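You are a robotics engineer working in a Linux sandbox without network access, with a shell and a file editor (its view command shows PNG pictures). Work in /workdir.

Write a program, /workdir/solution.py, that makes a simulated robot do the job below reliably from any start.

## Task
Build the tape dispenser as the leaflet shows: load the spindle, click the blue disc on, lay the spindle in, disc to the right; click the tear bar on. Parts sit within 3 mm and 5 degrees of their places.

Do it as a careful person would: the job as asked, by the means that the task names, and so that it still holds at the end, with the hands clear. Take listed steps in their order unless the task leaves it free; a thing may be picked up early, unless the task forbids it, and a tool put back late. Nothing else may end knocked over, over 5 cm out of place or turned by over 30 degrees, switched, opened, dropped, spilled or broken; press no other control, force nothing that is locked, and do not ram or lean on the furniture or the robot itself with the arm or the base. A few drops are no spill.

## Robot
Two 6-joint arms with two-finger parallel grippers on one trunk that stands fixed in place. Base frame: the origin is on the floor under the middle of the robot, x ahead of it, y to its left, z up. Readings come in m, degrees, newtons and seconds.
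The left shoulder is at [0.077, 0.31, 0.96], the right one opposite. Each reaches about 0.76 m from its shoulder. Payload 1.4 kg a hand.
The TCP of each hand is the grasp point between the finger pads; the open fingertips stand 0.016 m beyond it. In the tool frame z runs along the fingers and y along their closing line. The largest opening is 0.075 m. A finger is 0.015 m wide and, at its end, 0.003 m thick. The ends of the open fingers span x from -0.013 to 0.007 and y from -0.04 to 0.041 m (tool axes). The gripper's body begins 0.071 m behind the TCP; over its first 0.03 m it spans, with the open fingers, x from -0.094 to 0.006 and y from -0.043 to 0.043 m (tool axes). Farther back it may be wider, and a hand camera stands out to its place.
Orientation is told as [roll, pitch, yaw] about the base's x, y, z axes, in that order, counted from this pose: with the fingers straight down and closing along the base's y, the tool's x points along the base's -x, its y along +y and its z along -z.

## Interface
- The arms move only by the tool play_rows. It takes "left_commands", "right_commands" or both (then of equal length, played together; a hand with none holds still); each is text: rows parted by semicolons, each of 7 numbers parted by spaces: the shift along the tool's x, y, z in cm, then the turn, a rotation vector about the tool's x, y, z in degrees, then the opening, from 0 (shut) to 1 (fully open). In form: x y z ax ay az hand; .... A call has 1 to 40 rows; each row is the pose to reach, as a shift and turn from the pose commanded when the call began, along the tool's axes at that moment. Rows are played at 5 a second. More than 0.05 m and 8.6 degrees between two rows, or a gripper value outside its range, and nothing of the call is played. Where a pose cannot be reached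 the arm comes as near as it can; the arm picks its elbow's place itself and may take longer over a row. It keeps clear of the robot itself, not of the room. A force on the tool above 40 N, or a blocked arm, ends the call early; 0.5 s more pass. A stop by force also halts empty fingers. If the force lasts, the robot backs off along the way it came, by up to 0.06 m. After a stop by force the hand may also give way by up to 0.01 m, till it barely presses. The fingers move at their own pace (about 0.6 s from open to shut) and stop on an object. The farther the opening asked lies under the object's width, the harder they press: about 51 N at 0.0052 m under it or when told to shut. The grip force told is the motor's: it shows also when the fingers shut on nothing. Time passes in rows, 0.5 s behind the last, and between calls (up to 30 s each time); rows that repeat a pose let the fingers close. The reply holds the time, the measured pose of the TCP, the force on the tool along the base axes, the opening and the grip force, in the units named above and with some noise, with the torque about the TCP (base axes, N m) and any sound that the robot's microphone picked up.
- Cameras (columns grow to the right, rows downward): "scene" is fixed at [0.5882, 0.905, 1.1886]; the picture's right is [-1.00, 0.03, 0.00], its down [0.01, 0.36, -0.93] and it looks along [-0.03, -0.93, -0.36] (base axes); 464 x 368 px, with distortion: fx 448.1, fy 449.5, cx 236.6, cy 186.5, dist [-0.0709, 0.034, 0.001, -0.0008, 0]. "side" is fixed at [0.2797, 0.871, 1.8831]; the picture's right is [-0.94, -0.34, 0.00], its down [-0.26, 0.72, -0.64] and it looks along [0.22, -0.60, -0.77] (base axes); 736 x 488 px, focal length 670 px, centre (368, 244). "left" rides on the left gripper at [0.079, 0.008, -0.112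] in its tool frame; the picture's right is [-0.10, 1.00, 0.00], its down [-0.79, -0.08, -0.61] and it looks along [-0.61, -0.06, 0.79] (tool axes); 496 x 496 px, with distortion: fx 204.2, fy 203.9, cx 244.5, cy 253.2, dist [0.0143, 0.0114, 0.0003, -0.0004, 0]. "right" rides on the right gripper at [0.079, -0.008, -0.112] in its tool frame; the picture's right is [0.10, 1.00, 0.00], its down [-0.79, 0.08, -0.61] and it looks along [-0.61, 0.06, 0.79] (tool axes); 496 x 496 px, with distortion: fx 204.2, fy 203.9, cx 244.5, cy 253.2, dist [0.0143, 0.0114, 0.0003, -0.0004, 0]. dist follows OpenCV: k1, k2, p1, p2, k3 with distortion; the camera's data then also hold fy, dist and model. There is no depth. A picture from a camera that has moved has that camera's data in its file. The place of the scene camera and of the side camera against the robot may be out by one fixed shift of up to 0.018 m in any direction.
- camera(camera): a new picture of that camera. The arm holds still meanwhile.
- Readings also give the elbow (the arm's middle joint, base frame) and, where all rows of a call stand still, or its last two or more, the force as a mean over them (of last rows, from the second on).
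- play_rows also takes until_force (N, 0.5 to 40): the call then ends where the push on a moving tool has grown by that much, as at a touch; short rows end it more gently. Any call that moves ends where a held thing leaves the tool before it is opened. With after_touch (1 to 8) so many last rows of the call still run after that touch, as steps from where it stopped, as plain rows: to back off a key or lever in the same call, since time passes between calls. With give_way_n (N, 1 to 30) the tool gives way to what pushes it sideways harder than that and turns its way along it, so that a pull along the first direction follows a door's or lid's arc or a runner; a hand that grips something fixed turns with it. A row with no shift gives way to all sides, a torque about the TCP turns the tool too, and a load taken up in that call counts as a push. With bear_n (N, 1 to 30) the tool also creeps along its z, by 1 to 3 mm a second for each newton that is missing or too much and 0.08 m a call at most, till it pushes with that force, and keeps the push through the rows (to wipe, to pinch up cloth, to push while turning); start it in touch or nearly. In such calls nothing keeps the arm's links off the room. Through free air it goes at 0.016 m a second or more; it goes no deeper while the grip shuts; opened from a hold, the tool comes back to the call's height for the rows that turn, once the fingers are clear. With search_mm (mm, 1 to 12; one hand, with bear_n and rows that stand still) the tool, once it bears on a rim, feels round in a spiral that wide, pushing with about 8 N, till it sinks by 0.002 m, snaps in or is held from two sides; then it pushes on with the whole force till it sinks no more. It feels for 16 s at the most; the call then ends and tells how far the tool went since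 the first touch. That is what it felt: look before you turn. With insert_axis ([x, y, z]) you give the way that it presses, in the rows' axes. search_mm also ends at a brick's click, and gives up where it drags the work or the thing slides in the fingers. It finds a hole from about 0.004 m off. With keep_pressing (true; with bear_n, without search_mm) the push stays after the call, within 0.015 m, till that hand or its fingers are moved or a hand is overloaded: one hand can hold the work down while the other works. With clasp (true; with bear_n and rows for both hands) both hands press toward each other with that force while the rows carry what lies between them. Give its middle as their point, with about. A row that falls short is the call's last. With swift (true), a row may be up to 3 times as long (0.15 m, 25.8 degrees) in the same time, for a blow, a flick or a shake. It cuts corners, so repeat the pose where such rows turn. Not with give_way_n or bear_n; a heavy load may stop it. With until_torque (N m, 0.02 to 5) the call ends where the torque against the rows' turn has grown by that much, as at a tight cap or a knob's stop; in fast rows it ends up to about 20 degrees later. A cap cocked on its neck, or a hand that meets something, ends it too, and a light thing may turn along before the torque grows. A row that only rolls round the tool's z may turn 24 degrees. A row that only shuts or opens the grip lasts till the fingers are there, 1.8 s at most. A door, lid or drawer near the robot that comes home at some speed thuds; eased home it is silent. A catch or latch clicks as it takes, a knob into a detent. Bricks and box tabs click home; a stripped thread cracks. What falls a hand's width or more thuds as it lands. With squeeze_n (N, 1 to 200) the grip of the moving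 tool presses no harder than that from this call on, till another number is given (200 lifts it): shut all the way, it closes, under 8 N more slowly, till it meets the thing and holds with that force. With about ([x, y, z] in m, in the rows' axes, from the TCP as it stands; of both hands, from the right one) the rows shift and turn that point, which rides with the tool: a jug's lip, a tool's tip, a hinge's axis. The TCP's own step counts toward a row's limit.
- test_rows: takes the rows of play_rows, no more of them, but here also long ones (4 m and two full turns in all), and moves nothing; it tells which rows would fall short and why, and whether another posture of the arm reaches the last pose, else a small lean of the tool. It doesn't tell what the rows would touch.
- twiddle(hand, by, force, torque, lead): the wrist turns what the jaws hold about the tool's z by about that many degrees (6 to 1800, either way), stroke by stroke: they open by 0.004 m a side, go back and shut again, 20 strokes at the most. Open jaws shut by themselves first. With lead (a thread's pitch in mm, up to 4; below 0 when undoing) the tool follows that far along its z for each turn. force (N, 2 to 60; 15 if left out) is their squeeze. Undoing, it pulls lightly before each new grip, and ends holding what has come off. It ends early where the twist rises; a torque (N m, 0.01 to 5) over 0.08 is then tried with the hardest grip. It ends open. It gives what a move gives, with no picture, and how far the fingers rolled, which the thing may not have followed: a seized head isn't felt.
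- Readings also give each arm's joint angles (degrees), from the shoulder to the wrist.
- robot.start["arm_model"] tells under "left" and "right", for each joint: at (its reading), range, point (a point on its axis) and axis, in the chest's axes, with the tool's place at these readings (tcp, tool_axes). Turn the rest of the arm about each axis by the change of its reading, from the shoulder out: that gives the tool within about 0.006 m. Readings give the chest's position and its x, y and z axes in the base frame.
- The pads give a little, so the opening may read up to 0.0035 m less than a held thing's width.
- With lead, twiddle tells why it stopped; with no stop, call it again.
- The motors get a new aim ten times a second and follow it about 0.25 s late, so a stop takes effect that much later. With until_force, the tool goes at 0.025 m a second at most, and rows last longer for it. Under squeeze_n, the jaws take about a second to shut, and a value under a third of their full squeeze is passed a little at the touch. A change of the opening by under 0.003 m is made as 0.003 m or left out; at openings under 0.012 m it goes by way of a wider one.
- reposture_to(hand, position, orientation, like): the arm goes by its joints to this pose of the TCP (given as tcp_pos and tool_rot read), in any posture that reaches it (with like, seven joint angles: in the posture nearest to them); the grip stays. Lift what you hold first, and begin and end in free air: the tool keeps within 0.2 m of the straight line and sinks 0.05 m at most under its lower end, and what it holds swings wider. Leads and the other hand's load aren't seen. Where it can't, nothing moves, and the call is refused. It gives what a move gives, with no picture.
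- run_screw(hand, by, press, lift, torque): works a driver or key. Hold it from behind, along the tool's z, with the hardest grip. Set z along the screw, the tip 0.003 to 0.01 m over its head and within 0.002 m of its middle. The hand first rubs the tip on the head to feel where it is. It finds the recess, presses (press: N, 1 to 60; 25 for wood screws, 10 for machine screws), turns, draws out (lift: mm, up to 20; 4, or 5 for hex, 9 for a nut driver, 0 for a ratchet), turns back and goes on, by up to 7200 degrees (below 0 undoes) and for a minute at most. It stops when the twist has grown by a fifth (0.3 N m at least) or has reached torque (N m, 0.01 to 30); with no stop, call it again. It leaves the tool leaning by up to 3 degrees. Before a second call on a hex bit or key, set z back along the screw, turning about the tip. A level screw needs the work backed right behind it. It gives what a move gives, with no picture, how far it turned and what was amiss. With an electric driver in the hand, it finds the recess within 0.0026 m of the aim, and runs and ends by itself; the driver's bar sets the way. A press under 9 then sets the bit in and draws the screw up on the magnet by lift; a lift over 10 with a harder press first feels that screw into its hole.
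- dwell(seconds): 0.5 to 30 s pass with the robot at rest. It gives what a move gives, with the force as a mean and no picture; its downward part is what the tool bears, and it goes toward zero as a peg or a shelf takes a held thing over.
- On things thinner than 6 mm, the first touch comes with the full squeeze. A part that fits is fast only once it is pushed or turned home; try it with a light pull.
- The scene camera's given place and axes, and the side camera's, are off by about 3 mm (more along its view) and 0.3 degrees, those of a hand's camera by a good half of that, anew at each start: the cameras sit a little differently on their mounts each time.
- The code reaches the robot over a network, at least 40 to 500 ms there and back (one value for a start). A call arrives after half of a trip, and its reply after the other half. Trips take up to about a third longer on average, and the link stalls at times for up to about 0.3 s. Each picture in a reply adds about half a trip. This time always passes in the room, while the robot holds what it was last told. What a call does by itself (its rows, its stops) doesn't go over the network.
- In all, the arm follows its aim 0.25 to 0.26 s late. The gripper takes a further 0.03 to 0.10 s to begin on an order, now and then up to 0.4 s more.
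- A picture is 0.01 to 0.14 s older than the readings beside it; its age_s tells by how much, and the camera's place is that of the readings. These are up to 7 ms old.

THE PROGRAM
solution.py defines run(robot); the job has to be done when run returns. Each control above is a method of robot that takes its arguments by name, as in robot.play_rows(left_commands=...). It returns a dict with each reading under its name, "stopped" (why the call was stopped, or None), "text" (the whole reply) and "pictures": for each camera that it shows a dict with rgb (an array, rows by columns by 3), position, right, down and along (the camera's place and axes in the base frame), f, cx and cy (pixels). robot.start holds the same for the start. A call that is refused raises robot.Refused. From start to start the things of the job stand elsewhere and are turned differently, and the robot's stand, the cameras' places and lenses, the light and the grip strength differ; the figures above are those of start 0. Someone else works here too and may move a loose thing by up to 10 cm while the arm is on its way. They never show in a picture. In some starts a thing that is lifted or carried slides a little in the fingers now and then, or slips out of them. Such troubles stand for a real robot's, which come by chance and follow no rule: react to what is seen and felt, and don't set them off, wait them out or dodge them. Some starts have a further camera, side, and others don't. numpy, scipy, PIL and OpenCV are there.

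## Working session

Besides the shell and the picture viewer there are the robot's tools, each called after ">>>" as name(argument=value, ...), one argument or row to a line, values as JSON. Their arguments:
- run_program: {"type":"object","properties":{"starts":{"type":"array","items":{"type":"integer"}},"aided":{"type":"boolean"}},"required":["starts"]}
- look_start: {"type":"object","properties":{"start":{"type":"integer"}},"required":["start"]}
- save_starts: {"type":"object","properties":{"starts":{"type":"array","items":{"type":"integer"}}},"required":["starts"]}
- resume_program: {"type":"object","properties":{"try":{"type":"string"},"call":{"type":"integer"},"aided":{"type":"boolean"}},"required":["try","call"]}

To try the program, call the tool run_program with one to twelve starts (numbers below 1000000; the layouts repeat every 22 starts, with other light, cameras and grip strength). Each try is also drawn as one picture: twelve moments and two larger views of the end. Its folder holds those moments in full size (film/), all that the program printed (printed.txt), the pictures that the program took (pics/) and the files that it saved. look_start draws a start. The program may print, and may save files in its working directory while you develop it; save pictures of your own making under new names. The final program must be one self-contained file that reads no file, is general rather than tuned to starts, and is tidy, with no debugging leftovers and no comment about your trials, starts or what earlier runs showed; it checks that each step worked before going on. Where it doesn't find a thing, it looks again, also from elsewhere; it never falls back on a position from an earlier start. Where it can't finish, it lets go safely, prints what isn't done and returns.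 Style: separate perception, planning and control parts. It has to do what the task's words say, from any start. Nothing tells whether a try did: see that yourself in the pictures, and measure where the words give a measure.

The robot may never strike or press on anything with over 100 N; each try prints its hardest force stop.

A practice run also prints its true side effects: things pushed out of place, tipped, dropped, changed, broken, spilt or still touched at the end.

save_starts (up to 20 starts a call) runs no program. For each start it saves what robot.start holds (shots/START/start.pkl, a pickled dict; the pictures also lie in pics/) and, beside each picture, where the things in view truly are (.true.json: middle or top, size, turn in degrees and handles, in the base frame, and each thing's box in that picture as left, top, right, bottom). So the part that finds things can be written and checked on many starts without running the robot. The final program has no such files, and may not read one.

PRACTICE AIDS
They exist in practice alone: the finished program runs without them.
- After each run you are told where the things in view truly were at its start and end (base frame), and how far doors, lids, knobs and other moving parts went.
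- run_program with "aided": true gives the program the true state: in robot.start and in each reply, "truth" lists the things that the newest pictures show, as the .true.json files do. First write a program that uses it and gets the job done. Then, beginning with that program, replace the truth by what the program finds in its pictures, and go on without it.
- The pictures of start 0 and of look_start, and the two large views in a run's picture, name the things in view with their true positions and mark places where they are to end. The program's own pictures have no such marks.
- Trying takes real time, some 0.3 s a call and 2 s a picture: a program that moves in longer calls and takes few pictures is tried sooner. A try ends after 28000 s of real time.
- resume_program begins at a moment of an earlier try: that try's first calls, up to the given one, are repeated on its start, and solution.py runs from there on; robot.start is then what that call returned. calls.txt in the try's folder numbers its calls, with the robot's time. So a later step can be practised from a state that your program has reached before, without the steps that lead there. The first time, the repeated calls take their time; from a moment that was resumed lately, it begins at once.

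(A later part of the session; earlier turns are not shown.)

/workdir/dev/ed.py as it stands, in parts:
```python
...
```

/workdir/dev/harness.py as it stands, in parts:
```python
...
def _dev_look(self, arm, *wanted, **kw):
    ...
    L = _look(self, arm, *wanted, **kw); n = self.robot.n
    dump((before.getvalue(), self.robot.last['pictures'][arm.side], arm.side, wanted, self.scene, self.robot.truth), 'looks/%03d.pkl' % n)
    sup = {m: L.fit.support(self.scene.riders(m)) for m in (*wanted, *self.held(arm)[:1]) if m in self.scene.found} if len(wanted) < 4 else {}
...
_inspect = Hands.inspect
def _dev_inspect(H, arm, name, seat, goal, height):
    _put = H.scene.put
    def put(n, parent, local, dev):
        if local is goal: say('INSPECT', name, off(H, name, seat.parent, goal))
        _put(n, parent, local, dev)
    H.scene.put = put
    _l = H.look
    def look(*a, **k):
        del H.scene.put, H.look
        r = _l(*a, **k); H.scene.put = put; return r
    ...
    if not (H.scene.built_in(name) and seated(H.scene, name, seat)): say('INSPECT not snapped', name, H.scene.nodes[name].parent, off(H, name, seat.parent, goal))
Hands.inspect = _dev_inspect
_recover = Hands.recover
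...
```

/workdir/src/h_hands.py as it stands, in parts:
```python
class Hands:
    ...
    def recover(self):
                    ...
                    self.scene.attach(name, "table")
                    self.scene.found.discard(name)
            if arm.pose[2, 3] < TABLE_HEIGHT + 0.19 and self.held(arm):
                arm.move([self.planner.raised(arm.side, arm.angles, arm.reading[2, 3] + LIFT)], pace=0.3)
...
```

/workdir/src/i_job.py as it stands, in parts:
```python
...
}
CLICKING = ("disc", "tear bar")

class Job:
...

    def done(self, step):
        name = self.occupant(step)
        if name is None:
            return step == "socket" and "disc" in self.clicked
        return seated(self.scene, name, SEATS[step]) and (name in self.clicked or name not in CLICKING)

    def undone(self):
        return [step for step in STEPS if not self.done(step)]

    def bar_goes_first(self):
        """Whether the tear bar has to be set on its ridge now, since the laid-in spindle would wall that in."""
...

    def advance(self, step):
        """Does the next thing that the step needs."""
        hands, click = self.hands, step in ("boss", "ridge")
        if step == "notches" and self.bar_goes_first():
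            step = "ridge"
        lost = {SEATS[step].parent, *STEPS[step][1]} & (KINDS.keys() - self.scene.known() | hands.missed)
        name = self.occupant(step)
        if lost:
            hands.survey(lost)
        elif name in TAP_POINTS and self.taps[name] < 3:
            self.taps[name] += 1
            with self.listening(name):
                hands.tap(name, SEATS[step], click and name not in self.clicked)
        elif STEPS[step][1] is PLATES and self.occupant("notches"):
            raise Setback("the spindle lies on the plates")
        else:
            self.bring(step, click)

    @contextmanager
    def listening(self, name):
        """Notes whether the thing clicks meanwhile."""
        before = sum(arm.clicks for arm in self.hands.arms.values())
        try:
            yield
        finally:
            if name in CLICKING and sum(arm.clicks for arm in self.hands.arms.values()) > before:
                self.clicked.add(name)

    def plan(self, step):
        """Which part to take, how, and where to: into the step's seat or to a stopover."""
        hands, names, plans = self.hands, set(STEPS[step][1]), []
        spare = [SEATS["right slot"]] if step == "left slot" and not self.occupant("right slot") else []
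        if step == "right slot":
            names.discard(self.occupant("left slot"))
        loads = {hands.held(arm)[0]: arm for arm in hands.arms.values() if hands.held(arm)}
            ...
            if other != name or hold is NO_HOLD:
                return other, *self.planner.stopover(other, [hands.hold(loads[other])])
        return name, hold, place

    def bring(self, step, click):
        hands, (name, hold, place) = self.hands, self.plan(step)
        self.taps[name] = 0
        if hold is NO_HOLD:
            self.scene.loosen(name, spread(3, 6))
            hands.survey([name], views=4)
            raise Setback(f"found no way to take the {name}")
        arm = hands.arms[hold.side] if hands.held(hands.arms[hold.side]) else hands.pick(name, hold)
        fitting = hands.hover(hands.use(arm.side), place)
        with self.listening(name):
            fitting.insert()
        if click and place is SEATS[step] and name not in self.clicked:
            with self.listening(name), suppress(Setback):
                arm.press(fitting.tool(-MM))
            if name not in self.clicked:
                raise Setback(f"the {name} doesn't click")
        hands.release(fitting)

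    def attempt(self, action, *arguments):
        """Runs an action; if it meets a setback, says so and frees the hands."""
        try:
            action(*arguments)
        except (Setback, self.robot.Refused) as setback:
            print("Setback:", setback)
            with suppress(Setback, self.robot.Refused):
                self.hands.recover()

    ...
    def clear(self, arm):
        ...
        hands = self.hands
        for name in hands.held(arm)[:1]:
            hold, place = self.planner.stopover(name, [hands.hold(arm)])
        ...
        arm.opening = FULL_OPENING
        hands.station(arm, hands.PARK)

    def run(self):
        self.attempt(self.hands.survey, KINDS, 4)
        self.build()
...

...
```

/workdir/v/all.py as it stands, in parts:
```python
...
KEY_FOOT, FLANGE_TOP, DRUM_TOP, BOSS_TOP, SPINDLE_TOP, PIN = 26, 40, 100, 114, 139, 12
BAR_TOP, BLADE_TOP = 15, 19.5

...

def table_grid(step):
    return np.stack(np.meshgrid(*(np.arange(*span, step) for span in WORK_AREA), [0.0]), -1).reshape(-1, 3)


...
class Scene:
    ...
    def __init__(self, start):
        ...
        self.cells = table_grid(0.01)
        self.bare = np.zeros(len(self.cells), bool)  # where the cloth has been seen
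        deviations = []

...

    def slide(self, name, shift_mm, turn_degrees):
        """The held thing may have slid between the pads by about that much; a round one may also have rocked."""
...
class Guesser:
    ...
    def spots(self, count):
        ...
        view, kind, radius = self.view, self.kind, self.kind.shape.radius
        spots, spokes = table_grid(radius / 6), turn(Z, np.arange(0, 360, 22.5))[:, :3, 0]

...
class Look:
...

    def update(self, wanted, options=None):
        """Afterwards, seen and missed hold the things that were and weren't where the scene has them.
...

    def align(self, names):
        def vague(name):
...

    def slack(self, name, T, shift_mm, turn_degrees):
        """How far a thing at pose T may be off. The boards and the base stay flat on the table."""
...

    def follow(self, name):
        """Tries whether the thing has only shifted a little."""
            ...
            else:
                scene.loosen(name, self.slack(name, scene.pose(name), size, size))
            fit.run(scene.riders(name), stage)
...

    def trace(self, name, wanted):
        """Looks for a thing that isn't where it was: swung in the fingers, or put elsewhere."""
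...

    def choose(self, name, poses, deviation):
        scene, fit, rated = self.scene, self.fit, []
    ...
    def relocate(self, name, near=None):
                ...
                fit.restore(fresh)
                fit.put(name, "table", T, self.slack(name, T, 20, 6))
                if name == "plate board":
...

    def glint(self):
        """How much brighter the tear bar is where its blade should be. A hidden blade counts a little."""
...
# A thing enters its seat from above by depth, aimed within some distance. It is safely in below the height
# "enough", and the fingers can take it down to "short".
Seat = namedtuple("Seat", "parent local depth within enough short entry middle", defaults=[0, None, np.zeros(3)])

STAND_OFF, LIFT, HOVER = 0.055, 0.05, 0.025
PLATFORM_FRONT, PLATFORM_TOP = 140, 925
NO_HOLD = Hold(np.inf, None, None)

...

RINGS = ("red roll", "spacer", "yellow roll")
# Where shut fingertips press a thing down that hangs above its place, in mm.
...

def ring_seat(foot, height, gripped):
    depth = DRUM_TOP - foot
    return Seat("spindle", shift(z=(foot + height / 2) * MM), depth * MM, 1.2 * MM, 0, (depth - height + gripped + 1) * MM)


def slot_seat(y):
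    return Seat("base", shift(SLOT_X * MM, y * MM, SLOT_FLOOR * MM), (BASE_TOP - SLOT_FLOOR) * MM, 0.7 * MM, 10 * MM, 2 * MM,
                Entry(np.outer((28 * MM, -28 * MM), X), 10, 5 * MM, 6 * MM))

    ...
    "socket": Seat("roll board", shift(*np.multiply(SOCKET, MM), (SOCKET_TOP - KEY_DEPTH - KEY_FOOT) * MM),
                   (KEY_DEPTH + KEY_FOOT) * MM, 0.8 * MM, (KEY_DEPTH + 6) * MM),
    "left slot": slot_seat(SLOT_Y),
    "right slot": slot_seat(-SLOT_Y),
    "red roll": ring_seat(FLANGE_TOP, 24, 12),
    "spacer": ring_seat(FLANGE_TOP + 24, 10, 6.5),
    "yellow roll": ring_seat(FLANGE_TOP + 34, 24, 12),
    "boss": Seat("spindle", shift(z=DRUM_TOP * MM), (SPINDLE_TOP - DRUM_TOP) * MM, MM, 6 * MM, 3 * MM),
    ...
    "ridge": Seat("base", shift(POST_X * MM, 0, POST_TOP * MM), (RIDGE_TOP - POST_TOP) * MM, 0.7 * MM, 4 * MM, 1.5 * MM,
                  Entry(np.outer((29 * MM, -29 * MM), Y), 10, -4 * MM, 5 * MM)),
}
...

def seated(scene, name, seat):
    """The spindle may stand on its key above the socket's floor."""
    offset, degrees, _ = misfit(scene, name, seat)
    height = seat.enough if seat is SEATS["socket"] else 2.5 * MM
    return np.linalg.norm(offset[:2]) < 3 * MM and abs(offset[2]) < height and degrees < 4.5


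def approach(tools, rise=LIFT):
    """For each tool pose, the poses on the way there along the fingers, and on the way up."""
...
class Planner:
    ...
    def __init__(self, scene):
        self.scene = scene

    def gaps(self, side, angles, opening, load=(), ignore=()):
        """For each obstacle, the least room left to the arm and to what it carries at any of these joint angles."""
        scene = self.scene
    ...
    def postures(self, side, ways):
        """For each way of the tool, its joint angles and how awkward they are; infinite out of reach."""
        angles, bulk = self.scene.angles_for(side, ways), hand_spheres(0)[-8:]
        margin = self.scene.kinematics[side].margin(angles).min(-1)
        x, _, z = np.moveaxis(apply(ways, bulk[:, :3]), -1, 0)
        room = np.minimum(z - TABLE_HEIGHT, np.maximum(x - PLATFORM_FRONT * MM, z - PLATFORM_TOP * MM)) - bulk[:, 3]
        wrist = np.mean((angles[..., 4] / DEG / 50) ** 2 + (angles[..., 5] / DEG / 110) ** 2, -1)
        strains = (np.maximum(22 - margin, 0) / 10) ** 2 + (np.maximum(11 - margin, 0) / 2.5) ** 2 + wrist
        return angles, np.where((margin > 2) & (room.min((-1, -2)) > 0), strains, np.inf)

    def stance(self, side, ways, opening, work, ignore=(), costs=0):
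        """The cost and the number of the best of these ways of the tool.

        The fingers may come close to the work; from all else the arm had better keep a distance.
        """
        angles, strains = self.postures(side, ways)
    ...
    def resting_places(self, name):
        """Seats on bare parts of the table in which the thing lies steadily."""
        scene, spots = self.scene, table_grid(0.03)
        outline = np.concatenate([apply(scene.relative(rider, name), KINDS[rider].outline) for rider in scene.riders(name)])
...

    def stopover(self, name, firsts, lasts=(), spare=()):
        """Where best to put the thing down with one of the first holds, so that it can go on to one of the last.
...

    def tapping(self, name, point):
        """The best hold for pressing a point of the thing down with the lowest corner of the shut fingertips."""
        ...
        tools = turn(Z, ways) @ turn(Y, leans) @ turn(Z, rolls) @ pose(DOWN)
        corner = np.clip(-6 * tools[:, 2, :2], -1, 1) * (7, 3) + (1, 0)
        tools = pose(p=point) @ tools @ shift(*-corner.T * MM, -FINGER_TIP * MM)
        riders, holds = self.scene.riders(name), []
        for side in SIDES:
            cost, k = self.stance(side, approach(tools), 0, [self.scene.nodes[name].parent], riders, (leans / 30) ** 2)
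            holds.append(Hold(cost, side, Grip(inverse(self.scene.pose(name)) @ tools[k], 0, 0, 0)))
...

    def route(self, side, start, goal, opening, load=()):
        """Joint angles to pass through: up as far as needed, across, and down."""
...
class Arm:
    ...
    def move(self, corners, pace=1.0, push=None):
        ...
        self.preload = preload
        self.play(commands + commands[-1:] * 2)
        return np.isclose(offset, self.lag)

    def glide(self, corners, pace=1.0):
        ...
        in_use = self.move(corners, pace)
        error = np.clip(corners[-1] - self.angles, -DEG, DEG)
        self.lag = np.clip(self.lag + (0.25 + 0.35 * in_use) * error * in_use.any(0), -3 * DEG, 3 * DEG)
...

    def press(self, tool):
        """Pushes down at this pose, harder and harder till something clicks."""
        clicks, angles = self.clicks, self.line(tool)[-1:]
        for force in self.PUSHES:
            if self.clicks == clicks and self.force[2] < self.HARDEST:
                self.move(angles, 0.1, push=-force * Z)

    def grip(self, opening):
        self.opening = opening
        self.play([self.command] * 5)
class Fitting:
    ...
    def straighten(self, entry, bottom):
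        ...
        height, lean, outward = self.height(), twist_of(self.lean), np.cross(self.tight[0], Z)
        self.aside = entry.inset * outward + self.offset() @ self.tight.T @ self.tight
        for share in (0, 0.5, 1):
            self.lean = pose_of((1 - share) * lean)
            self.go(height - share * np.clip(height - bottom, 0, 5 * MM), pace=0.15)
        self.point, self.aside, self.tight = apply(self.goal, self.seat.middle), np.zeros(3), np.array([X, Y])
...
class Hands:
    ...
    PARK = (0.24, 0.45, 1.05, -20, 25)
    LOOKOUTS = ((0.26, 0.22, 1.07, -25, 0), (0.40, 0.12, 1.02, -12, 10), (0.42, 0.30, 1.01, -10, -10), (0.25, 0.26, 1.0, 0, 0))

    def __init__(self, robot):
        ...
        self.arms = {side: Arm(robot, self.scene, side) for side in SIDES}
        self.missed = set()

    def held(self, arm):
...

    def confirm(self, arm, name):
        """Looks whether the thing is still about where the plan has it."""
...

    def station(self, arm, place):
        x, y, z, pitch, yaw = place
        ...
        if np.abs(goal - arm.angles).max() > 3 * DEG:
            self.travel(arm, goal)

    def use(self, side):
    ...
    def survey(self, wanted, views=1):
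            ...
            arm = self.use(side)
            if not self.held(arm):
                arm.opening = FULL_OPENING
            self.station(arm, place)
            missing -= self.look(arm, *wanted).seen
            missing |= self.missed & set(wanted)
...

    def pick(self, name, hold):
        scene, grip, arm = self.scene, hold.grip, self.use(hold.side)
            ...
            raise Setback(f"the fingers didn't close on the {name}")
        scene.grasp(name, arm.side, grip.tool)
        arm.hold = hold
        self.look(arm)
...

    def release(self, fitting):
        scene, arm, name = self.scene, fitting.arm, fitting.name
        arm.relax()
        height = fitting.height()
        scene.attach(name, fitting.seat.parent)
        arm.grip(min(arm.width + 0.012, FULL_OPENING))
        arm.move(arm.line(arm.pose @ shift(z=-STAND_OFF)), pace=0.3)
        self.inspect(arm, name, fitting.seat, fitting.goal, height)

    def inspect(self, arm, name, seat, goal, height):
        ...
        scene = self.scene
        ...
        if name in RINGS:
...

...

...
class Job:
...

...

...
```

```bash
cd /workdir; cp -r src m/src_027; cat > /tmp/e.py <<'E'
import sys; sys.path.insert(0,'/workdir/dev')
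from ed import *
# ---- models / filter
sub('b_','BAR_TOP, BLADE_TOP = 15, 19.5','BAR_TOP, BLADE_TOP, TOOTH = 15, 19.5, 4')
sub('c_','''def table_grid(step):
    return np.stack(np.meshgrid(*(np.arange(*span, step) for span in WORK_AREA), [0.0]), -1).reshape(-1, 3)
''','''def slack(name, T, shift_mm, turn_degrees):
    """How far a thing at pose T may be off. The boards and the base stay flat on the table."""
    if name not in FIXTURES:
        return spread(shift_mm, turn_degrees)
    return np.kron(np.eye(2), np.abs(T[:3, :3].T)) @ spread((shift_mm, shift_mm, 0.2), (0.05, 0.05, turn_degrees))


def table_grid(step):
    """Points on the table, in rows that run away from the robot."""
    return np.stack(np.meshgrid(*(np.arange(*span, step) for span in WORK_AREA), 0.0), -1)[:, :, 0]
''')
sub('c_','''        self.bare = np.zeros(len(self.cells), bool)  # where the cloth has been seen
''','''        # Where the cloth has been seen, and where it surely lies on the table and doesn't hang over its front edge.
        self.cloth, self.top = np.zeros((2,) + self.cells.shape[:2], bool)
''')
sub('c_','''    def slide(self, name,''','''    def unsettle(self, name, shift_mm, turn_degrees):
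        """The thing may have been nudged by about that much."""
        self.loosen(name, slack(name, self.pose(name), shift_mm, turn_degrees))

    def slide(self, name,''')
# ---- finder
sub('e_','table_grid(radius / 6), turn','table_grid(radius / 6).reshape(-1, 3), turn')
between('e_','    def update(self, wanted','    def align(self',
'''    def update(self, wanted, options=()):
        """Afterwards, seen and missed hold the things that were and weren't where the scene has them.

        options: things that may have settled anew, each with the poses on its parent that it may have, and their deviation.
        """
        scene, fit = self.scene, self.fit
        needed = {link for name in (*wanted, *scene.riders(self.view.side)) for link in [name] + scene.ancestors(name)}
        if options:
            self.align([name for name in scene.known() if name not in scene.riders(options[0][0])])
        for option in options:
            self.choose(*option)
        start = fit.save()
        self.align(scene.known())
        doubtful = [name for name in scene.known() if (name in wanted or not scene.built_in(name)) and self.doubted(name)]
        if doubtful:
            fit.restore(start)
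            self.align([name for name in scene.known() if name not in doubtful])
        for name in sorted(doubtful, key=lambda name: (len(scene.ancestors(name)), name not in FIXTURES)):
            if self.doubted(name) and not (self.follow(name) or self.trace(name) if name in needed else self.moved(name)):
                self.missed.add(name)
        for name in KINDS:
            if name in wanted and name not in scene.found:
                self.relocate(name)
        if "tear bar" in set(wanted) & scene.found - self.missed and scene.nodes["tear bar"].parent == "table":
            self.find_blade()
        fit.drop(self.missed)
        fit.run([name for name in scene.known() if name not in self.missed], 2, self.fingers)
        fit.commit()
        self.map_cloth()
        counts = {name: len(edges.points) for name, edges in fit.matched.items()}
        self.seen = {name for name in scene.known() if name not in self.missed
                     and sum(counts.get(rider, 0) for rider in scene.riders(name)) >= self.ENOUGH_POINTS}
        return self

    def map_cloth(self):
        scene, view = self.scene, self.view
        points = apply(scene.relative("table", view.camera), scene.cells)
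        pixels = view.project(points)
        in_sight = (points[..., 2] > 0.05) & view.shows(pixels, 4) & ~view.lookup(view.hidden, pixels)
        cloth = in_sight & (view.lookup(view.colours, pixels)[..., CLOTH] > 0.5)
        scene.cloth |= cloth
        scene.top |= np.logical_or.accumulate(cloth & (scene.cells[..., 0] < scene.pose(view.camera)[0, 3]), 1)

''')
between('e_','    def slack(self','    def follow(self','')
sub('e_','scene.loosen(name, self.slack(name, scene.pose(name), size, size))','scene.unsettle(name, size, size)')
sub('e_','self.slack(name, T, 20, 6)','slack(name, T, 20, 6)')
between('e_','    def trace(self','    def choose(self',
'''    def trace(self, name):
        """Looks for a thing that isn't where it was: swung in the fingers, or put elsewhere."""
        scene, fit, before = self.scene, self.fit, self.fit.save()
        if scene.nodes[name].parent not in SIDES:
            return self.relocate(name)
        self.choose(name, turn(Y, np.arange(-60, 61, 15)) @ scene.nodes[name].local, spread(4, 5))
        if not (found := self.sure(name)):
            fit.restore(before)
        return found

    def moved(self, name):
        """Looks nearby for a thing that isn't needed now, but only if it is plainly gone."""
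        scene, support = self.scene, self.fit.support(self.scene.riders(name))
        gone = len(support) >= self.ENOUGH_POINTS * (4 if name in FIXTURES else 1) and support.mean() < self.ABSENT
        return gone and scene.nodes[name].parent == "table" and self.relocate(name, scene.pose(name)[:2, 3])

''')
between('e_','    def glint(self',None,
'''    def teeth(self):
        """How strongly the picture ripples where the blade's teeth should be, less what a close view must show."""
        view, bodies, along = self.view, self.fit.bodies(), np.linspace(-30, 30, 90)
        points = apply(bodies["tear bar"][1], np.outer(along * MM, Y) + (BLADE_TOP - 1) * MM * Z)
        pixels = view.project(points)
        reach = view.cast(list(bodies.values()), view.rays(pixels))[0]
        in_sight = np.mean((reach > np.linalg.norm(points, axis=1) - 3 * MM) & view.shows(pixels))
        span = pixels[-1] - pixels[0]
        lines = pixels + np.arange(-2, 3)[:, None, None] * unit(span[::-1] * (1, -1))
        light = np.log(cv2.remap(view.rgb, lines.astype("f4"), None, cv2.INTER_CUBIC).clip(0) + 6)
        wave = np.hanning(len(along)) * np.exp(2j * np.pi * along / TOOTH)
        ripple = np.abs(wave @ (light - light.mean(1, keepdims=True))).max() * 4 / len(along)
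        return ripple - 0.04 * in_sight * (np.linalg.norm(span) > 55)

    def find_blade(self):
        """The bar's outline is nearly the same on each long side, so the blade has to tell how it lies."""
        scene, fit, name = self.scene, self.fit, "tear bar"
        if len(fit.support([name])) < self.ENOUGH_POINTS or self.teeth() > 0.04:
            return
        start, centre = fit.save(), shift(z=BAR_TOP / 2 * MM)
        best, now = (self.teeth() + 0.015, start), scene.nodes[name].local @ centre
        level = pose(frame(now[:3, 1], Z, (1, 2)), now[:3, 3])
        for T in level @ turn(Y, [0, 90, -90]) @ inverse(centre):
            fit.restore(start)
            fit.put(name, "table", T, spread(4, (6, 2.5, 6)))
            fit.run([name])
            if not self.doubted(name) and (teeth := self.teeth()) > best[0]:
                best = teeth, fit.save()
        fit.restore(best[1])
''')
# ---- planning
sub('f_','''# "enough", and the fingers can take it down to "short".
Seat = namedtuple("Seat", "parent local depth within enough short entry middle", defaults=[0, None, np.zeros(3)])''',
'''# "enough", and the fingers can take it down to "short". Left below "loose", the next part will push it home.
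Seat = namedtuple("Seat", "parent local depth within enough short entry middle loose", defaults=[0, None, np.zeros(3), 0])''')
sub('f_','''PLATFORM_FRONT, PLATFORM_TOP = 140, 925
''','''PLATFORM_FRONT, PLATFORM_TOP = 150, 895
# The robot keeps these spheres about its gripper, camera and wrist (x, y, z, radius) off its own platform.
KEEP_OUT = np.array([(-30, 0, -60, 85), (84, 0, -115, 40), (-44, 0, -166, 50)]) * MM
''')
sub('f_','''def ring_seat(foot, height, gripped):
    depth = DRUM_TOP - foot
    return Seat("spindle", shift(z=(foot + height / 2) * MM), depth * MM, 1.2 * MM, 0, (depth - height + gripped + 1) * MM)
''','''def ring_seat(foot, height, gripped, loose):
    depth = DRUM_TOP - foot
    short = depth - height + gripped + 1
    return Seat("spindle", shift(z=(foot + height / 2) * MM), depth * MM, 1.2 * MM, 0, short * MM, loose=loose * MM)
''')
sub('f_','10, 5 * MM, 6 * MM))','12, 5 * MM, 8.5 * MM))')
sub('f_','10, -4 * MM, 5 * MM))','10, -4 * MM, 6 * MM))')
sub('f_','(KEY_DEPTH + 6) * MM),','(KEY_DEPTH + 6) * MM, loose=(KEY_DEPTH + 7) * MM),')
sub('f_','FLANGE_TOP, 24, 12)','FLANGE_TOP, 24, 12, 12)'); sub('f_','24, 10, 6.5)','24, 10, 6.5, 36)'); sub('f_','34, 24, 12)','34, 24, 12, 4)')
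between('f_','def seated(','def approach(','''def seated(scene, name, seat):
    offset, degrees, _ = misfit(scene, name, seat)
    return np.linalg.norm(offset[:2]) < 3 * MM and abs(offset[2]) < 2.5 * MM and degrees < 4.5


''')
sub('f_','''        self.scene = scene

    def gaps''','''        self.scene = scene
        self.troubles = {side: [] for side in SIDES}  # postures in which something went wrong

    def gaps''')
between('f_','        angles, bulk = ','    def stance(','''        angles, bulk = self.scene.angles_for(side, ways), hand_spheres(0)[-8:]
        margin = self.scene.kinematics[side].margin(angles).min(-1)
        height = (apply(ways, bulk[:, :3])[..., 2] - bulk[:, 3]).min((-1, -2)) - TABLE_HEIGHT
        beyond = np.maximum(apply(ways, KEEP_OUT[:, :3])[..., ::2] - (PLATFORM_FRONT * MM, PLATFORM_TOP * MM), 0)
        room = (np.linalg.norm(beyond, axis=-1) - KEEP_OUT[:, 3]).min((-1, -2))
        strains = np.mean((angles[..., 4] / DEG / 50) ** 2 + (angles[..., 5] / DEG / 110) ** 2, -1)
        strains += (np.maximum(22 - margin, 0) / 10) ** 2 + (np.maximum(11 - margin, 0) / 2.5) ** 2
        strains += (np.maximum(0.02 - room, 0) / 0.01) ** 2
        for trouble in self.troubles[side]:
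            strains += 2 * np.exp(-((np.linalg.norm(angles - trouble, axis=-1).min(-1) / (20 * DEG)) ** 2))
        return angles, np.where((margin > 2) & (np.minimum(height, room) > 0), strains, np.inf)

''')
between('f_','        scene, spots = self.scene, table_grid(0.03)','    def stopover(','''        scene, spots = self.scene, table_grid(0.025).reshape(-1, 3)
        outline = np.concatenate([apply(scene.relative(rider, name), KINDS[rider].outline) for rider in scene.riders(name)])
        rests = STEADY.get(name, pose()[None]) @ pose(p=-KINDS[name].shape.middle)
        rests = shift(z=-apply(rests, outline)[..., 2].min(-1)) @ rests
        taken = [scene.cells[~(scene.cloth & scene.top)]]
        for other in set(scene.known()) - set(scene.riders(name)):
            shape, local = KINDS[other].shape, apply(scene.relative("table", other), scene.cells)
            taken.append(scene.cells[np.linalg.norm(local - np.clip(local, shape.low, shape.high), axis=-1) < 0.01])
        taken = KDTree(np.concatenate(taken)[:, :2])
        spots = spots[(taken.query(spots[:, :2])[0] > 0.025) & (np.abs(spots[:, :2]) < 0.47).all(1)]
        poses = (pose(p=spots)[:, None, None] @ turn(Z, np.arange(0, 360, 30))[:, None] @ rests).reshape(-1, 4, 4)
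        poses = poses[taken.query(apply(poses, outline[::1 + len(outline) // 40])[..., :2])[0].min(-1) > 0.016]
        chosen = np.random.default_rng(0).permutation(len(poses))[:1200]
        return [Seat("table", T, HOVER, 3 * MM, 6 * MM) for T in poses[chosen]]

''')
between('f_','    def tapping(','        corner = ','''    def viewing(self, point):
        """The arm and the pose of its tool for a close look at a point."""
        tools = pose(p=point) @ LEANING @ shift(z=-0.085)
        cost, k, side = min((*self.stance(side, tools[:, None], FULL_OPENING, (), costs=LEANING_COST), side) for side in SIDES)
        return (side, tools[k]) if cost < np.inf else None

    def tapping(self, name, point):
        """The best hold for pressing a point of the thing down with the lowest corner of the shut fingertips."""
''')
sub('f_','-6 * tools[:, 2, :2]','-6 * LEANING[:, 2, :2]'); sub('f_','pose(p=point) @ tools @ shift(*-corner','pose(p=point) @ LEANING @ shift(*-corner')
sub('f_','riders, (leans / 30) ** 2)','riders, LEANING_COST)')
sub('f_','''RINGS = ("red roll"''','''# Turns of a tool that points more or less down.
LEANING = np.array([turn(Z, way) @ turn(Y, lean) @ turn(Z, roll) @ pose(DOWN)
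                    for way, lean, roll in product(range(0, 360, 30), (0, 12, 24, 32, 40, 48), range(0, 360, 30))])
LEANING_COST = (angle_between(LEANING[:, :3, 2], -Z) / 30) ** 2

RINGS = ("red roll"''')
between('f_','    def route(',None,'''    def route(self, side, start, goal, openings, load=()):
        """Joint angles to pass through: up as far as needed, across, and down. The fingers move on the way across."""
        kinematics, best = self.scene.kinematics[side], (-np.inf, np.array([start, goal]))

        def shortfall(a, b, opening, leeway):
            path = np.linspace(a, b, 2 + int(np.abs(b - a).max() / DEG / 1.5))
            gaps = self.gaps(side, path, opening, load)
            return min(gap - min(leeway.get(name, 1) - 2 * MM, 0.02) for name, gap in gaps.items())

        first, last = (self.gaps(side, end[None], opening, load) for end, opening in zip((start, goal), openings))
        room = {name: min(first[name], last[name]) for name in ("robot", "leaflet")}
        for level in np.arange(0.78, 1.12, 0.03):
            corners = np.array([start, self.raised(side, start, level), self.raised(side, goal, level), goal])
            if kinematics.margin(corners[1:3]).min() >= min(0, kinematics.margin(corners[::3]).min()):
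                worst = min(shortfall(*corners[:2], openings[0], first), shortfall(*corners[2:], openings[1], last),
                            *(shortfall(*corners[1:3], opening, room) for opening in set(openings)))
                if worst > best[0] + 0.1 * MM:
                    best = worst, corners
                if worst >= 0:
                    break
        return best[1]
''')
# ---- arm
sub('g_','''        self.play(commands + commands[-1:] * 2)
''','''        lead_in = np.linspace(self.command, commands[0], 2 + int(np.abs(commands[0] - self.command).max() / (1.5 * DEG)))
        self.play([*lead_in[1:-1], *commands, *commands[-1:] * 2])
''')
sub('g_','''        error = np.clip(corners[-1]''','''        if differ(*self.kinematics.forward(np.array([corners[-1], self.angles])), 0.03, 9):
            raise Setback(f"the {self.side} arm doesn't get there")
        error = np.clip(corners[-1]''')
between('g_','    def press(','    def grip(','''    def press(self, tool):
        """Pushes down at this pose, harder and harder till something clicks, and steers against drifting off."""
        clicks, aim = self.clicks, tool
        for force in self.PUSHES:
            if self.clicks == clicks and self.force[2] < self.HARDEST:
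                self.move(self.line(aim)[-1:], 0.1, push=-force * Z)
                aim = shift(*np.clip(0.7 * self.miss(tool)[:2], -3 * MM, 3 * MM)) @ aim

''')
sub('g_','self.aside = entry.inset * outward + ','self.aside = 0.8 * entry.inset * outward + ')
sub('g_','height - share * np.clip(height - bottom, 0, 5 * MM), pace','height - np.clip(height - bottom, 0, (1 + 5 * share) * MM), pace')
# ---- hands
sub('h_','(0.42, 0.30, 1.01, -10, -10)','(0.40, 0.36, 1.0, -20, 65)')
sub('h_','''        self.missed = set()
''','''        self.missed, self.origins = set(), {}
''')
sub('h_','options=None','options=()')
between('h_','    def confirm(','    def station(','''    def wobble(self, name):
        """Options for a look at work on the spindle, which rocks in its socket and drops when its key comes into line."""
        nodes = self.scene.nodes
        if "spindle" not in (name, nodes[name].parent) or nodes["spindle"].parent != "roll board":
            return []
        height = misfit(self.scene, "spindle", SEATS["socket"])[0][2]
        return [("spindle", shift(z=[0, -height] if height > 5 * MM else [0]) @ nodes["spindle"].local, spread(0.6, 0.7))]

    def confirm(self, arm, name):
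        """Looks whether the thing is still about where the plan has it."""
        scene, before = self.scene, self.scene.relative(name, "table")
        for link in ([name] + scene.ancestors(name))[-2:-1]:
            scene.unsettle(link, 0.7, 0.4)
        look = self.look(arm, *KINDS.keys() & {name}, options=self.wobble(name))
        if name in look.missed:
            raise Setback(f"the {name} isn't where it was")
        if differ(before, scene.relative(name, "table"), 0.015, 15):
            raise Setback(f"the {name} has moved")

    def travel(self, arm, goal, opening=None):
        """Takes the arm to these joint angles, round all that is in the way, and on the way sets the empty fingers."""
        arm.synchronise()
        keep = opening is None or self.held(arm)
        corners = self.planner.route(arm.side, arm.angles, goal, (arm.width, arm.width if keep else opening), self.held(arm))
        for k in range(1, len(corners)):
            if not keep and k >= len(corners) - 2:
                arm.opening = opening
            if not np.allclose(corners[k - 1], corners[k]):
                arm.glide(corners[k:k + 1])

''')
sub('h_','''            self.travel(arm, goal)
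''','''            self.travel(arm, goal, FULL_OPENING)
''')
sub('h_','''            if not self.held(arm):
                arm.opening = FULL_OPENING
''','')
sub('h_','''    def pick(self''','''    def close_up(self, name):
        """Takes a near look at the thing, or at the place where it was last."""
        scene = self.scene
        if view := self.planner.viewing(apply(scene.pose(name), KINDS[name].shape.middle)):
            arm = self.use(view[0])
            self.travel(arm, scene.angles_for(arm.side, view[1]), FULL_OPENING)
            self.look(arm, name)

    def pick(self''')
sub('h_','''        arm.opening = FULL_OPENING
        self.travel(arm, scene.angles_for(arm.side, scene.pose(name) @ grip.tool @ shift(z=-STAND_OFF)))
''','''        self.travel(arm, scene.angles_for(arm.side, scene.pose(name) @ grip.tool @ shift(z=-STAND_OFF)), FULL_OPENING)
''')
sub('h_','''        scene.grasp(name, arm.side, grip.tool)
''','''        self.origins[name] = Seat("table", scene.relative(name, "table"), 0.04, MM, 4 * MM)
        scene.grasp(name, arm.side, grip.tool)
''')
between('h_','    def release(','    def tap(','''    def release(self, fitting):
        """Lets go and backs off. Gives the height at which the thing was let go."""
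        arm = fitting.arm
        arm.relax()
        height = fitting.height()
        self.scene.attach(fitting.name, fitting.seat.parent)
        arm.grip(min(arm.width + 0.012, FULL_OPENING))
        arm.move(arm.line(arm.pose @ shift(z=-STAND_OFF)), pace=0.3)
        return height

    def inspect(self, arm, name, seat, goal, height):
        """Looks how far the thing has gone down from that height; a ring may also hang askew on the drum."""
        scene, deviation = self.scene, spread((0.7, 0.7, 3), (3, 3, 1))
        poses = shift(z=np.arange(0, max(height, 0) + 4 * MM, 6 * MM)) @ goal
        if name in RINGS and seat.parent == "spindle":
            askew = turn(turn(Z, [0, 90, 180, 270])[:, :3, 0], 14 if name == "spacer" else 5)
            poses = np.r_[poses, (poses[2::2, None] @ askew).reshape(-1, 4, 4)]
            for below in RINGS[:RINGS.index(name)]:
                scene.put(below, "spindle", SEATS[below].local, spread(0.5, 0.5))
        scene.put(name, seat.parent, goal, deviation)
        look = self.look(arm, name, options=self.wobble(seat.parent) + [(name, poses, deviation)])
        if name in look.missed or not entered(scene, name, seat):
            scene.attach(name, "table")
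        elif scene.built_in(name) and seated(scene, name, seat):
            scene.put(name, seat.parent, goal, spread(0.5, 0.5 if seat.parent == "spindle" else 1))

''')
sub('h_','''        arm.opening = 0
        self.travel(arm, scene.angles_for(arm.side, above(drop + HOVER)))
''','''        self.travel(arm, scene.angles_for(arm.side, above(drop + HOVER)), 0)
''')
sub('h_','''        for arm in self.arms.values():
            for name in self.held(arm)[:1]:
                arm.grip(0)''','''        for arm in self.arms.values():
            self.planner.troubles[arm.side].append(arm.angles)
            for name in self.held(arm)[:1]:
                arm.grip(0)''')
E
python /tmp/e.py; grep -n "wobble\|table_grid\|\.bare" src/*.py | cut -c1-140
```

```text
src/c_filter.py:23:def table_grid(step):
src/c_filter.py:79:        self.cells = table_grid(0.01)
src/e_finder.py:16:        spots, spokes = table_grid(radius / 6).reshape(-1, 3), turn(Z, np.arange(0, 360, 22.5))[:, :3, 0]
src/f_planning.py:221:        scene, spots = self.scene, table_grid(0.025).reshape(-1, 3)
src/h_hands.py:38:    def wobble(self, name):
src/h_hands.py:51:        look = self.look(arm, *KINDS.keys() & {name}, options=self.wobble(name))
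src/h_hands.py:151:        look = self.look(arm, name, options=self.wobble(seat.parent) + [(name, poses, deviation)])
```

```bash
cd /workdir; cat > /tmp/e.py <<'E'
import sys; sys.path.insert(0,'/workdir/dev')
from ed import *
between('i_','    def done(self','    def undone(','''    def done(self, step):
        seat = SEATS[step]
        if step in CLICKING:
            return step in self.clicked
        if "boss" in self.clicked and seat.parent in ("spindle", "roll board"):
            return True
        name = self.occupant(step)
        return name is not None and (seated(self.scene, name, seat) or misfit(self.scene, name, seat)[0][2] < seat.loose)

''')
sub('i_','''name = self.occupant(step)
        return name is not None and (seated(self.scene, name, seat) or misfit(self.scene, name, seat)[0][2] < seat.loose)''',
'''name = self.occupant(step)
        return bool(name) and (seated(self.scene, name, seat) or seat.loose > abs(misfit(self.scene, name, seat)[0][2]))''')
sub('i_','CLICKING = ("disc", "tear bar")','CLICKING = ("boss", "ridge")')
between('i_','    def advance(','    def plan(','''    def advance(self, step):
        """Does the next thing that the step needs."""
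        if step == "notches" and self.bar_goes_first():
            if not self.occupant("ridge"):
                return self.work("ridge", click=False)
        return self.work(step, step in CLICKING)

    def work(self, step, click):
        hands, seat = self.hands, SEATS[step]
        lost = {seat.parent, *STEPS[step][1]} & (KINDS.keys() - self.scene.known() | hands.missed)
        name = self.occupant(step)
        if lost:
            hands.search(lost)
        elif name in TAP_POINTS and self.taps[name] < 3:
            self.taps[name] += 1
            with self.listening(step, name):
                hands.tap(name, seat, click)
        elif STEPS[step][1] is PLATES and self.occupant("notches"):
            raise Setback("the spindle lies on the plates")
        else:
            self.bring(step, click)

    @contextmanager
    def listening(self, step, name):
        """Notes whether the thing clicks into the step's seat meanwhile; if so, it is known to be home."""
        before = sum(arm.clicks for arm in self.hands.arms.values())
        try:
            yield
        finally:
            if step in CLICKING and sum(arm.clicks for arm in self.hands.arms.values()) > before:
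                self.clicked.add(step)
                self.scene.put(name, SEATS[step].parent, misfit(self.scene, name, SEATS[step])[2], spread(0.3, 0.3))

''')
sub('i_','''            if not self.occupant("ridge"):
                return self.work("ridge", click=False)
        return self.work(step, step in CLICKING)
''','''            self.work("ridge", click=False)
        else:
            self.work(step, step in CLICKING)
''')
sub('i_','return other, *self.planner.stopover(other, [hands.hold(loads[other])])','return other, *hands.put_down_plan(loads[other])')
between('i_','    def bring(','    def attempt(','''    def bring(self, step, click):
        hands, (name, hold, place) = self.hands, self.plan(step)
        self.taps[name] = 0
        if hold is NO_HOLD:
            self.scene.unsettle(name, 2, 4)
            hands.close_up(name)
            raise Setback(f"found no way to take the {name}")
        arm = hands.arms[hold.side] if hands.held(hands.arms[hold.side]) else hands.pick(name, hold)
        fitting, click = hands.hover(hands.use(arm.side), place), click and place is SEATS[step]
        try:
            with self.listening(step, name):
                clicks = arm.clicks
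                fitting.insert()
                if click and arm.clicks == clicks:
                    arm.press(fitting.tool(-MM))
        except Setback:
            if step not in self.clicked:
                raise
        if step in self.clicked:
            hands.let_go(arm)
        elif click:
            raise Setback(f"the {name} doesn't click")
        else:
            hands.release(fitting)

''')
between('i_','        for name in hands.held(arm)[:1]:','        hands.station(arm, hands.PARK)','''        if hands.held(arm):
            fitting = hands.hover(hands.use(arm.side), hands.put_down_plan(arm)[1])
            fitting.insert()
            hands.release(fitting)
''')
sub('i_','self.hands.survey, KINDS, 4)','self.hands.survey, KINDS, 6)')
between('h_','    def release(','    def inspect(','''    def put_down_plan(self, arm):
        """The hold and the place for getting rid of the arm's load; if need be, it goes back where it came from."""
        name = self.held(arm)[0]
        hold, place = self.planner.stopover(name, [self.hold(arm)])
        return (hold, place) if place else (self.hold(arm), self.origins[name])

    def let_go(self, arm):
        arm.relax()
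        arm.grip(min(arm.width + 0.012, FULL_OPENING))
        arm.move(arm.line(arm.pose @ shift(z=-STAND_OFF)), pace=0.3)

    def release(self, fitting):
        height = fitting.height()
        self.scene.attach(fitting.name, fitting.seat.parent)
        self.let_go(fitting.arm)
        self.inspect(fitting.arm, fitting.name, fitting.seat, fitting.goal, height)

''')
sub('h_','''    def pick(self''','''    def search(self, lost):
        """Looks for these things where they were last, then everywhere."""
        for name in sorted(lost & self.missed & set(self.scene.known())):
            self.close_up(name)
        if lost := lost & (KINDS.keys() - self.scene.known() | self.missed):
            self.survey(lost)

    def pick(self''')
sub('h_','''                    self.scene.found.discard(name)
''','''                    self.scene.found.discard(name)
''')
E
python /tmp/e.py; sed -n '/def bar_goes_first/,/def work/p' src/i_job.py; sed -n '/def recover/,$p' src/h_hands.py
```

```text
    def bar_goes_first(self):
        """Whether the tear bar has to be set on its ridge now, since the laid-in spindle would wall that in."""
        waiting = self.scene.nodes["spindle"].parent in ("table", "roll board") and not self.occupant("ridge")
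        return waiting and self.planner.walled_in("tear bar", SEATS["ridge"], "spindle", SEATS["notches"])

    def advance(self, step):
        """Does the next thing that the step needs."""
        if step == "notches" and self.bar_goes_first():
            self.work("ridge", click=False)
        else:
            self.work(step, step in CLICKING)

    def work(self, step, click):
    def recover(self):
        """After a setback: sees what is still in the fingers and takes the hands out of the work."""
        for arm in self.arms.values():
            self.planner.troubles[arm.side].append(arm.angles)
            for name in self.held(arm)[:1]:
                arm.grip(0)
                if arm.width < 2 * MM:
                    self.scene.attach(name, "table")
                    self.scene.found.discard(name)
            if arm.pose[2, 3] < TABLE_HEIGHT + 0.19 and self.held(arm):
                arm.move([self.planner.raised(arm.side, arm.angles, arm.reading[2, 3] + LIFT)], pace=0.3)
            elif arm.pose[2, 3] < TABLE_HEIGHT + 0.19:
                arm.grip(min(max(arm.opening, arm.width + 0.012), FULL_OPENING))
                arm.move(arm.line(arm.pose @ shift(z=-STAND_OFF)), pace=0.3)
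```

```bash
cd /workdir; export OMP_NUM_THREADS=1 OPENBLAS_NUM_THREADS=1; cat > /tmp/e.py <<'E'
import sys; sys.path.insert(0,'/workdir/dev')
from ed import *
sub('i_','''        if "boss" in self.clicked and seat.parent in ("spindle", "roll board"):
            return True
        name = self.occupant(step)
        return bool(name) and (seated(self.scene, name, seat) or seat.loose > abs(misfit(self.scene, name, seat)[0][2]))''',
'''        if "boss" in self.clicked and seat.parent in ("spindle", "roll board"):
            return True
        if (name := self.occupant(step)) is None:
            return False
        left_to_next = abs(misfit(self.scene, name, seat)[0][2]) < seat.loose or name in RINGS and self.taps[name] == self.TAPS
        return left_to_next or seated(self.scene, name, seat)''')
sub('i_','self.taps[name] < 3','self.taps[name] < self.TAPS'); sub('i_','ATTEMPTS = 12','ATTEMPTS, TAPS = 12, 3')
sub('h_','sorted(lost & self.missed & set(self.scene.known()))','sorted(lost & {*self.scene.known(), *self.origins})')
sub('h_','''        scene = self.scene
        if view := self.planner.viewing(apply(scene.pose(name), KINDS[name].shape.middle)):''','''        scene, point = self.scene, apply(self.scene.pose(name), KINDS[name].shape.middle)
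        if view := self.planner.viewing(np.minimum(point, (FAR, FAR, TABLE_HEIGHT + 0.07))):''')
s=open('/workdir/dev/harness.py').read(); i=s.index('def _dev_inspect'); j=s.index('Hands.inspect = ')
s=s[:i]+'''def _dev_inspect(H, arm, name, seat, goal, height):
    _l = H.look
    def look(*a, **k):
        del H.look
        r = _l(*a, **k); o, d, _ = misfit(H.scene, name, seat); say('INSPECT', name, o * 1000, '%.0f' % d, *(['sp %.0f' % (misfit(H.scene, 'spindle', SEATS['socket'])[0][2] * 1000)] if seat.parent == 'spindle' else [])); return r
    H.look = look
    try: _inspect(H, arm, name, seat, goal, height)
    finally: vars(H).pop('look', None)
'''+s[j:]
s=s.replace("(before.getvalue(), self.robot.last['pictures'][arm.side], arm.side, wanted, self.scene, self.robot.truth), 'looks/%03d.pkl' % n)","(before.getvalue(), self.robot.last['pictures'][arm.side], arm.side, wanted, self.scene, self.robot.truth), 'looks/%03d.pkl' % n); dump(kw, 'looks/%03d.opt' % n)")
open('/workdir/dev/harness.py','w').write(s)
E
python /tmp/e.py; cat dev/mk.py dev/t3.py | cut -c1-220
```

```text
from dl import *
for i in map(int,sys.argv[1:]):
    L=survey(i); sc=Scene(L[0][2])
    for j,(side,p) in enumerate(pics(L)): Look(sc,p,side).update([n for n in KINDS if n not in PLATES and (j or n not in('plate board','tear bar'))])
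    pickle.dump(sc,open(f'/workdir/v/scene{i}.pkl','wb'))
from dl import *
def err(sc,n,TP):
    T=sc.pose(n); G,tilt=TP[n]; k=KINDS[n]; m=np.r_[k.shape.middle,1]
    if n=='tear bar': m=np.array([0,0,.0075,1])
    if n=='base': m[2]=0
    return (T@m-G@m)[:3]*1000
for i in map(int,sys.argv[1:]):
    L=survey(i); sc=Scene(L[0][2]); TP=true_poses(lib.truth(i)); out='%2d '%i
    for j,(side,p) in enumerate(pics(L)):
        t=time.time(); was=set(sc.found); F=Look(sc,p,side).update([n for n in KINDS if n not in PLATES and (j or n not in('plate board','tear bar'))])
        out+='%.1fs%s%s '%(time.time()-t,''.join('-'+n[:3] for n in F.missed),''.join('+'+n[:3] for n in sc.found-was) if j>1 else '')
    E={n:err(sc,n,TP) for n in sc.found if n in TP and n not in PLATES}; m=np.median(list(E.values()),0)
    print(out,'|',m.round(0),' '.join('%s %.0f'%(n[:3],np.linalg.norm(E[n]-m)) if n in E else n.upper() for n in KINDS if n not in PLATES and n in TP),'| tilt',' '.join('%s %.0f/%.0f'%(n[:3],angle_between(sc.pose(n)[:3,2
      'yaw',' '.join('%.1f'%(twist_of(inverse(TP[n][0])@sc.pose(n))[5]/DEG) for n in FIXTURES if n in TP and n in sc.found))
```

```bash
cd /workdir/dev; export OMP_NUM_THREADS=1 OPENBLAS_NUM_THREADS=1; cat > mk.py <<'E'
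from dl import *
for i in map(int,sys.argv[1:]):
    L=survey(i); sc=Scene(L[0][2]); s=''
    for j,(side,p) in enumerate(pics(L)):
        Look(sc,p,side).update([n for n in KINDS if n not in PLATES and (j or n not in('plate board','tear bar'))])
        s+=' %4.0f'%(np.arctan2(*sc.pose('tear bar')[1::-1,2])/DEG) if 'tear bar' in sc.found and sc.pose('tear bar')[2,2]<.7 else '   up' if 'tear bar' in sc.found else '    -'
    t=[t for t in lib.truth(i) if t['name']=='tear bar'][0]
    print(i,s,'| true',t['tilt'],t['yaw'],t['centre'],'edge',[round(sc.cells[r,sc.top[r].argmax(),0],2) for r in (26,41,56,71,86)],[round(sc.cells[r,sc.cloth[r].argmax(),0],2) for r in (26,56,86)],flush=True)
    pickle.dump(sc,open(f'/workdir/v/scene{i}.pkl','wb'))
E
(python mk.py $(seq 0 10) > /tmp/a.txt 2>&1 &  python mk.py $(seq 11 21) > /tmp/b.txt 2>&1; wait); cat /tmp/a.txt /tmp/b.txt | sed 's/np.float64//g; s/[()]//g'
```

```text
0     -   up   up   up   up   up   up   up | true 0 -90.0 [0.37, -0.22, 0.765] edge [0.29, 0.29, 0.15, 0.3, 0.29] [0.26, 0.26, 0.27]
1     -   up   up   up  155  155  155  155 | true 0 -118.0 [0.302, -0.148, 0.765] edge [0.15, 0.27, 0.26, 0.26, 0.3] [0.24, 0.23, 0.22]
2     -  175  176  176  176  176  176  176 | true 90 -93.0 [0.241, -0.186, 0.759] edge [0.3, 0.23, 0.24, 0.22, 0.15] [0.18, 0.19, 0.18]
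3     -   up   up   up   up   up   up   up | true 0 -107.0 [0.259, -0.242, 0.765] edge [0.3, 0.24, 0.24, 0.23, 0.15] [0.19, 0.2, 0.19]
4     - -171 -171 -171 -171 -171 -171 -171 | true 90 -80.0 [0.273, -0.184, 0.759] edge [0.3, 0.25, 0.25, 0.25, 0.15] [0.22, 0.22, 0.23]
5     -    6    7    7    8    8    8   up | true 0 97.0 [0.322, -0.199, 0.765] edge [0.32, 0.26, 0.26, 0.25, 0.28] [0.23, 0.23, 0.24]
6     -    2    1    1    2    2    2 -177 | true 90 92.0 [0.332, -0.269, 0.759] edge [0.33, 0.15, 0.15, 0.15, 0.15] [0.27, 0.26, 0.27]
7     -  105  104  105  105  106  106  105 | true 10 15.0 [0.286, -0.253, 0.764] edge [0.15, 0.25, 0.26, 0.25, 0.31] [0.23, 0.22, 0.24]
8     -  -81  -81  -81  -81  -81  -81  -81 | true 90 -171.0 [0.359, -0.415, 0.759] edge [0.31, 0.32, 0.15, 0.15, 0.32] [0.26, 0.26, 0.27]
9     - -109 -108 -109 -109 -109 -109 -109 | true 90 -18.0 [0.304, -0.267, 0.759] edge [0.3, 0.25, 0.25, 0.25, 0.3] [0.22, 0.22, 0.22]
10     -  -16  -16  -16  -16  -16   up   up | true 0 72.0 [0.344, -0.15, 0.765] edge [0.15, 0.23, 0.25, 0.25, 0.15] [0.2, 0.19, 0.19]
11     -   57   57   56   57   57   57   56 | true 12 148.0 [0.289, -0.292, 0.764] edge [0.15, 0.25, 0.24, 0.24, 0.15] [0.22, 0.22, 0.23]
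12     -  -10   -9   -7   -8   -8   up   up | true 10 -92.0 [0.392, -0.245, 0.764] edge [0.15, 0.15, 0.15, 0.33, 0.32] [0.26, 0.26, 0.27]
13     -   78   78   77 -102 -102   up   up | true 0 168.0 [0.347, -0.208, 0.765] edge [0.32, 0.33, 0.15, 0.15, 0.15] [0.27, 0.27, 0.26]
14     -   -4   -3   -4   -4   -3   up   up | true 0 -94.0 [0.325, -0.178, 0.765] edge [0.32, 0.26, 0.26, 0.25, 0.31] [0.23, 0.22, 0.24]
15     -  -17  -17  -15  -15  -15  -15  -13 | true 12 78.0 [0.302, -0.347, 0.765] edge [0.15, 0.25, 0.25, 0.25, 0.3] [0.22, 0.22, 0.23]
16     -   76   75   75   75   75   up   up | true 11 165.0 [0.34, -0.152, 0.764] edge [0.15, 0.15, 0.15, 0.15, 0.32] [0.27, 0.25, 0.26]
17     -   up   up   up   up   up   up   up | true 0 -85.0 [0.316, -0.294, 0.765] edge [0.15, 0.26, 0.26, 0.26, 0.31] [0.24, 0.23, 0.24]
18     -   up   up   up   up   up   16   up | true 0 106.0 [0.369, -0.239, 0.765] edge [0.31, 0.31, 0.15, 0.31, 0.31] [0.27, 0.26, 0.26]
19     -    -    -   up   up   up   up   up | true 11 145.0 [0.236, -0.319, 0.764] edge [0.15, 0.24, 0.15, 0.15, 0.15] [0.18, 0.19, 0.19]
20     -   80   81   81   82   82   83   82 | true 90 172.0 [0.52, -0.224, 0.759] edge [0.15, 0.15, 0.15, 0.15, 0.15] [0.27, 0.25, 0.27]
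21     -  123  124  123  122  123  123  122 | true 90 -147.0 [0.237, -0.082, 0.759] edge [0.28, 0.15, 0.23, 0.23, 0.15] [0.18, 0.19, 0.19]
```

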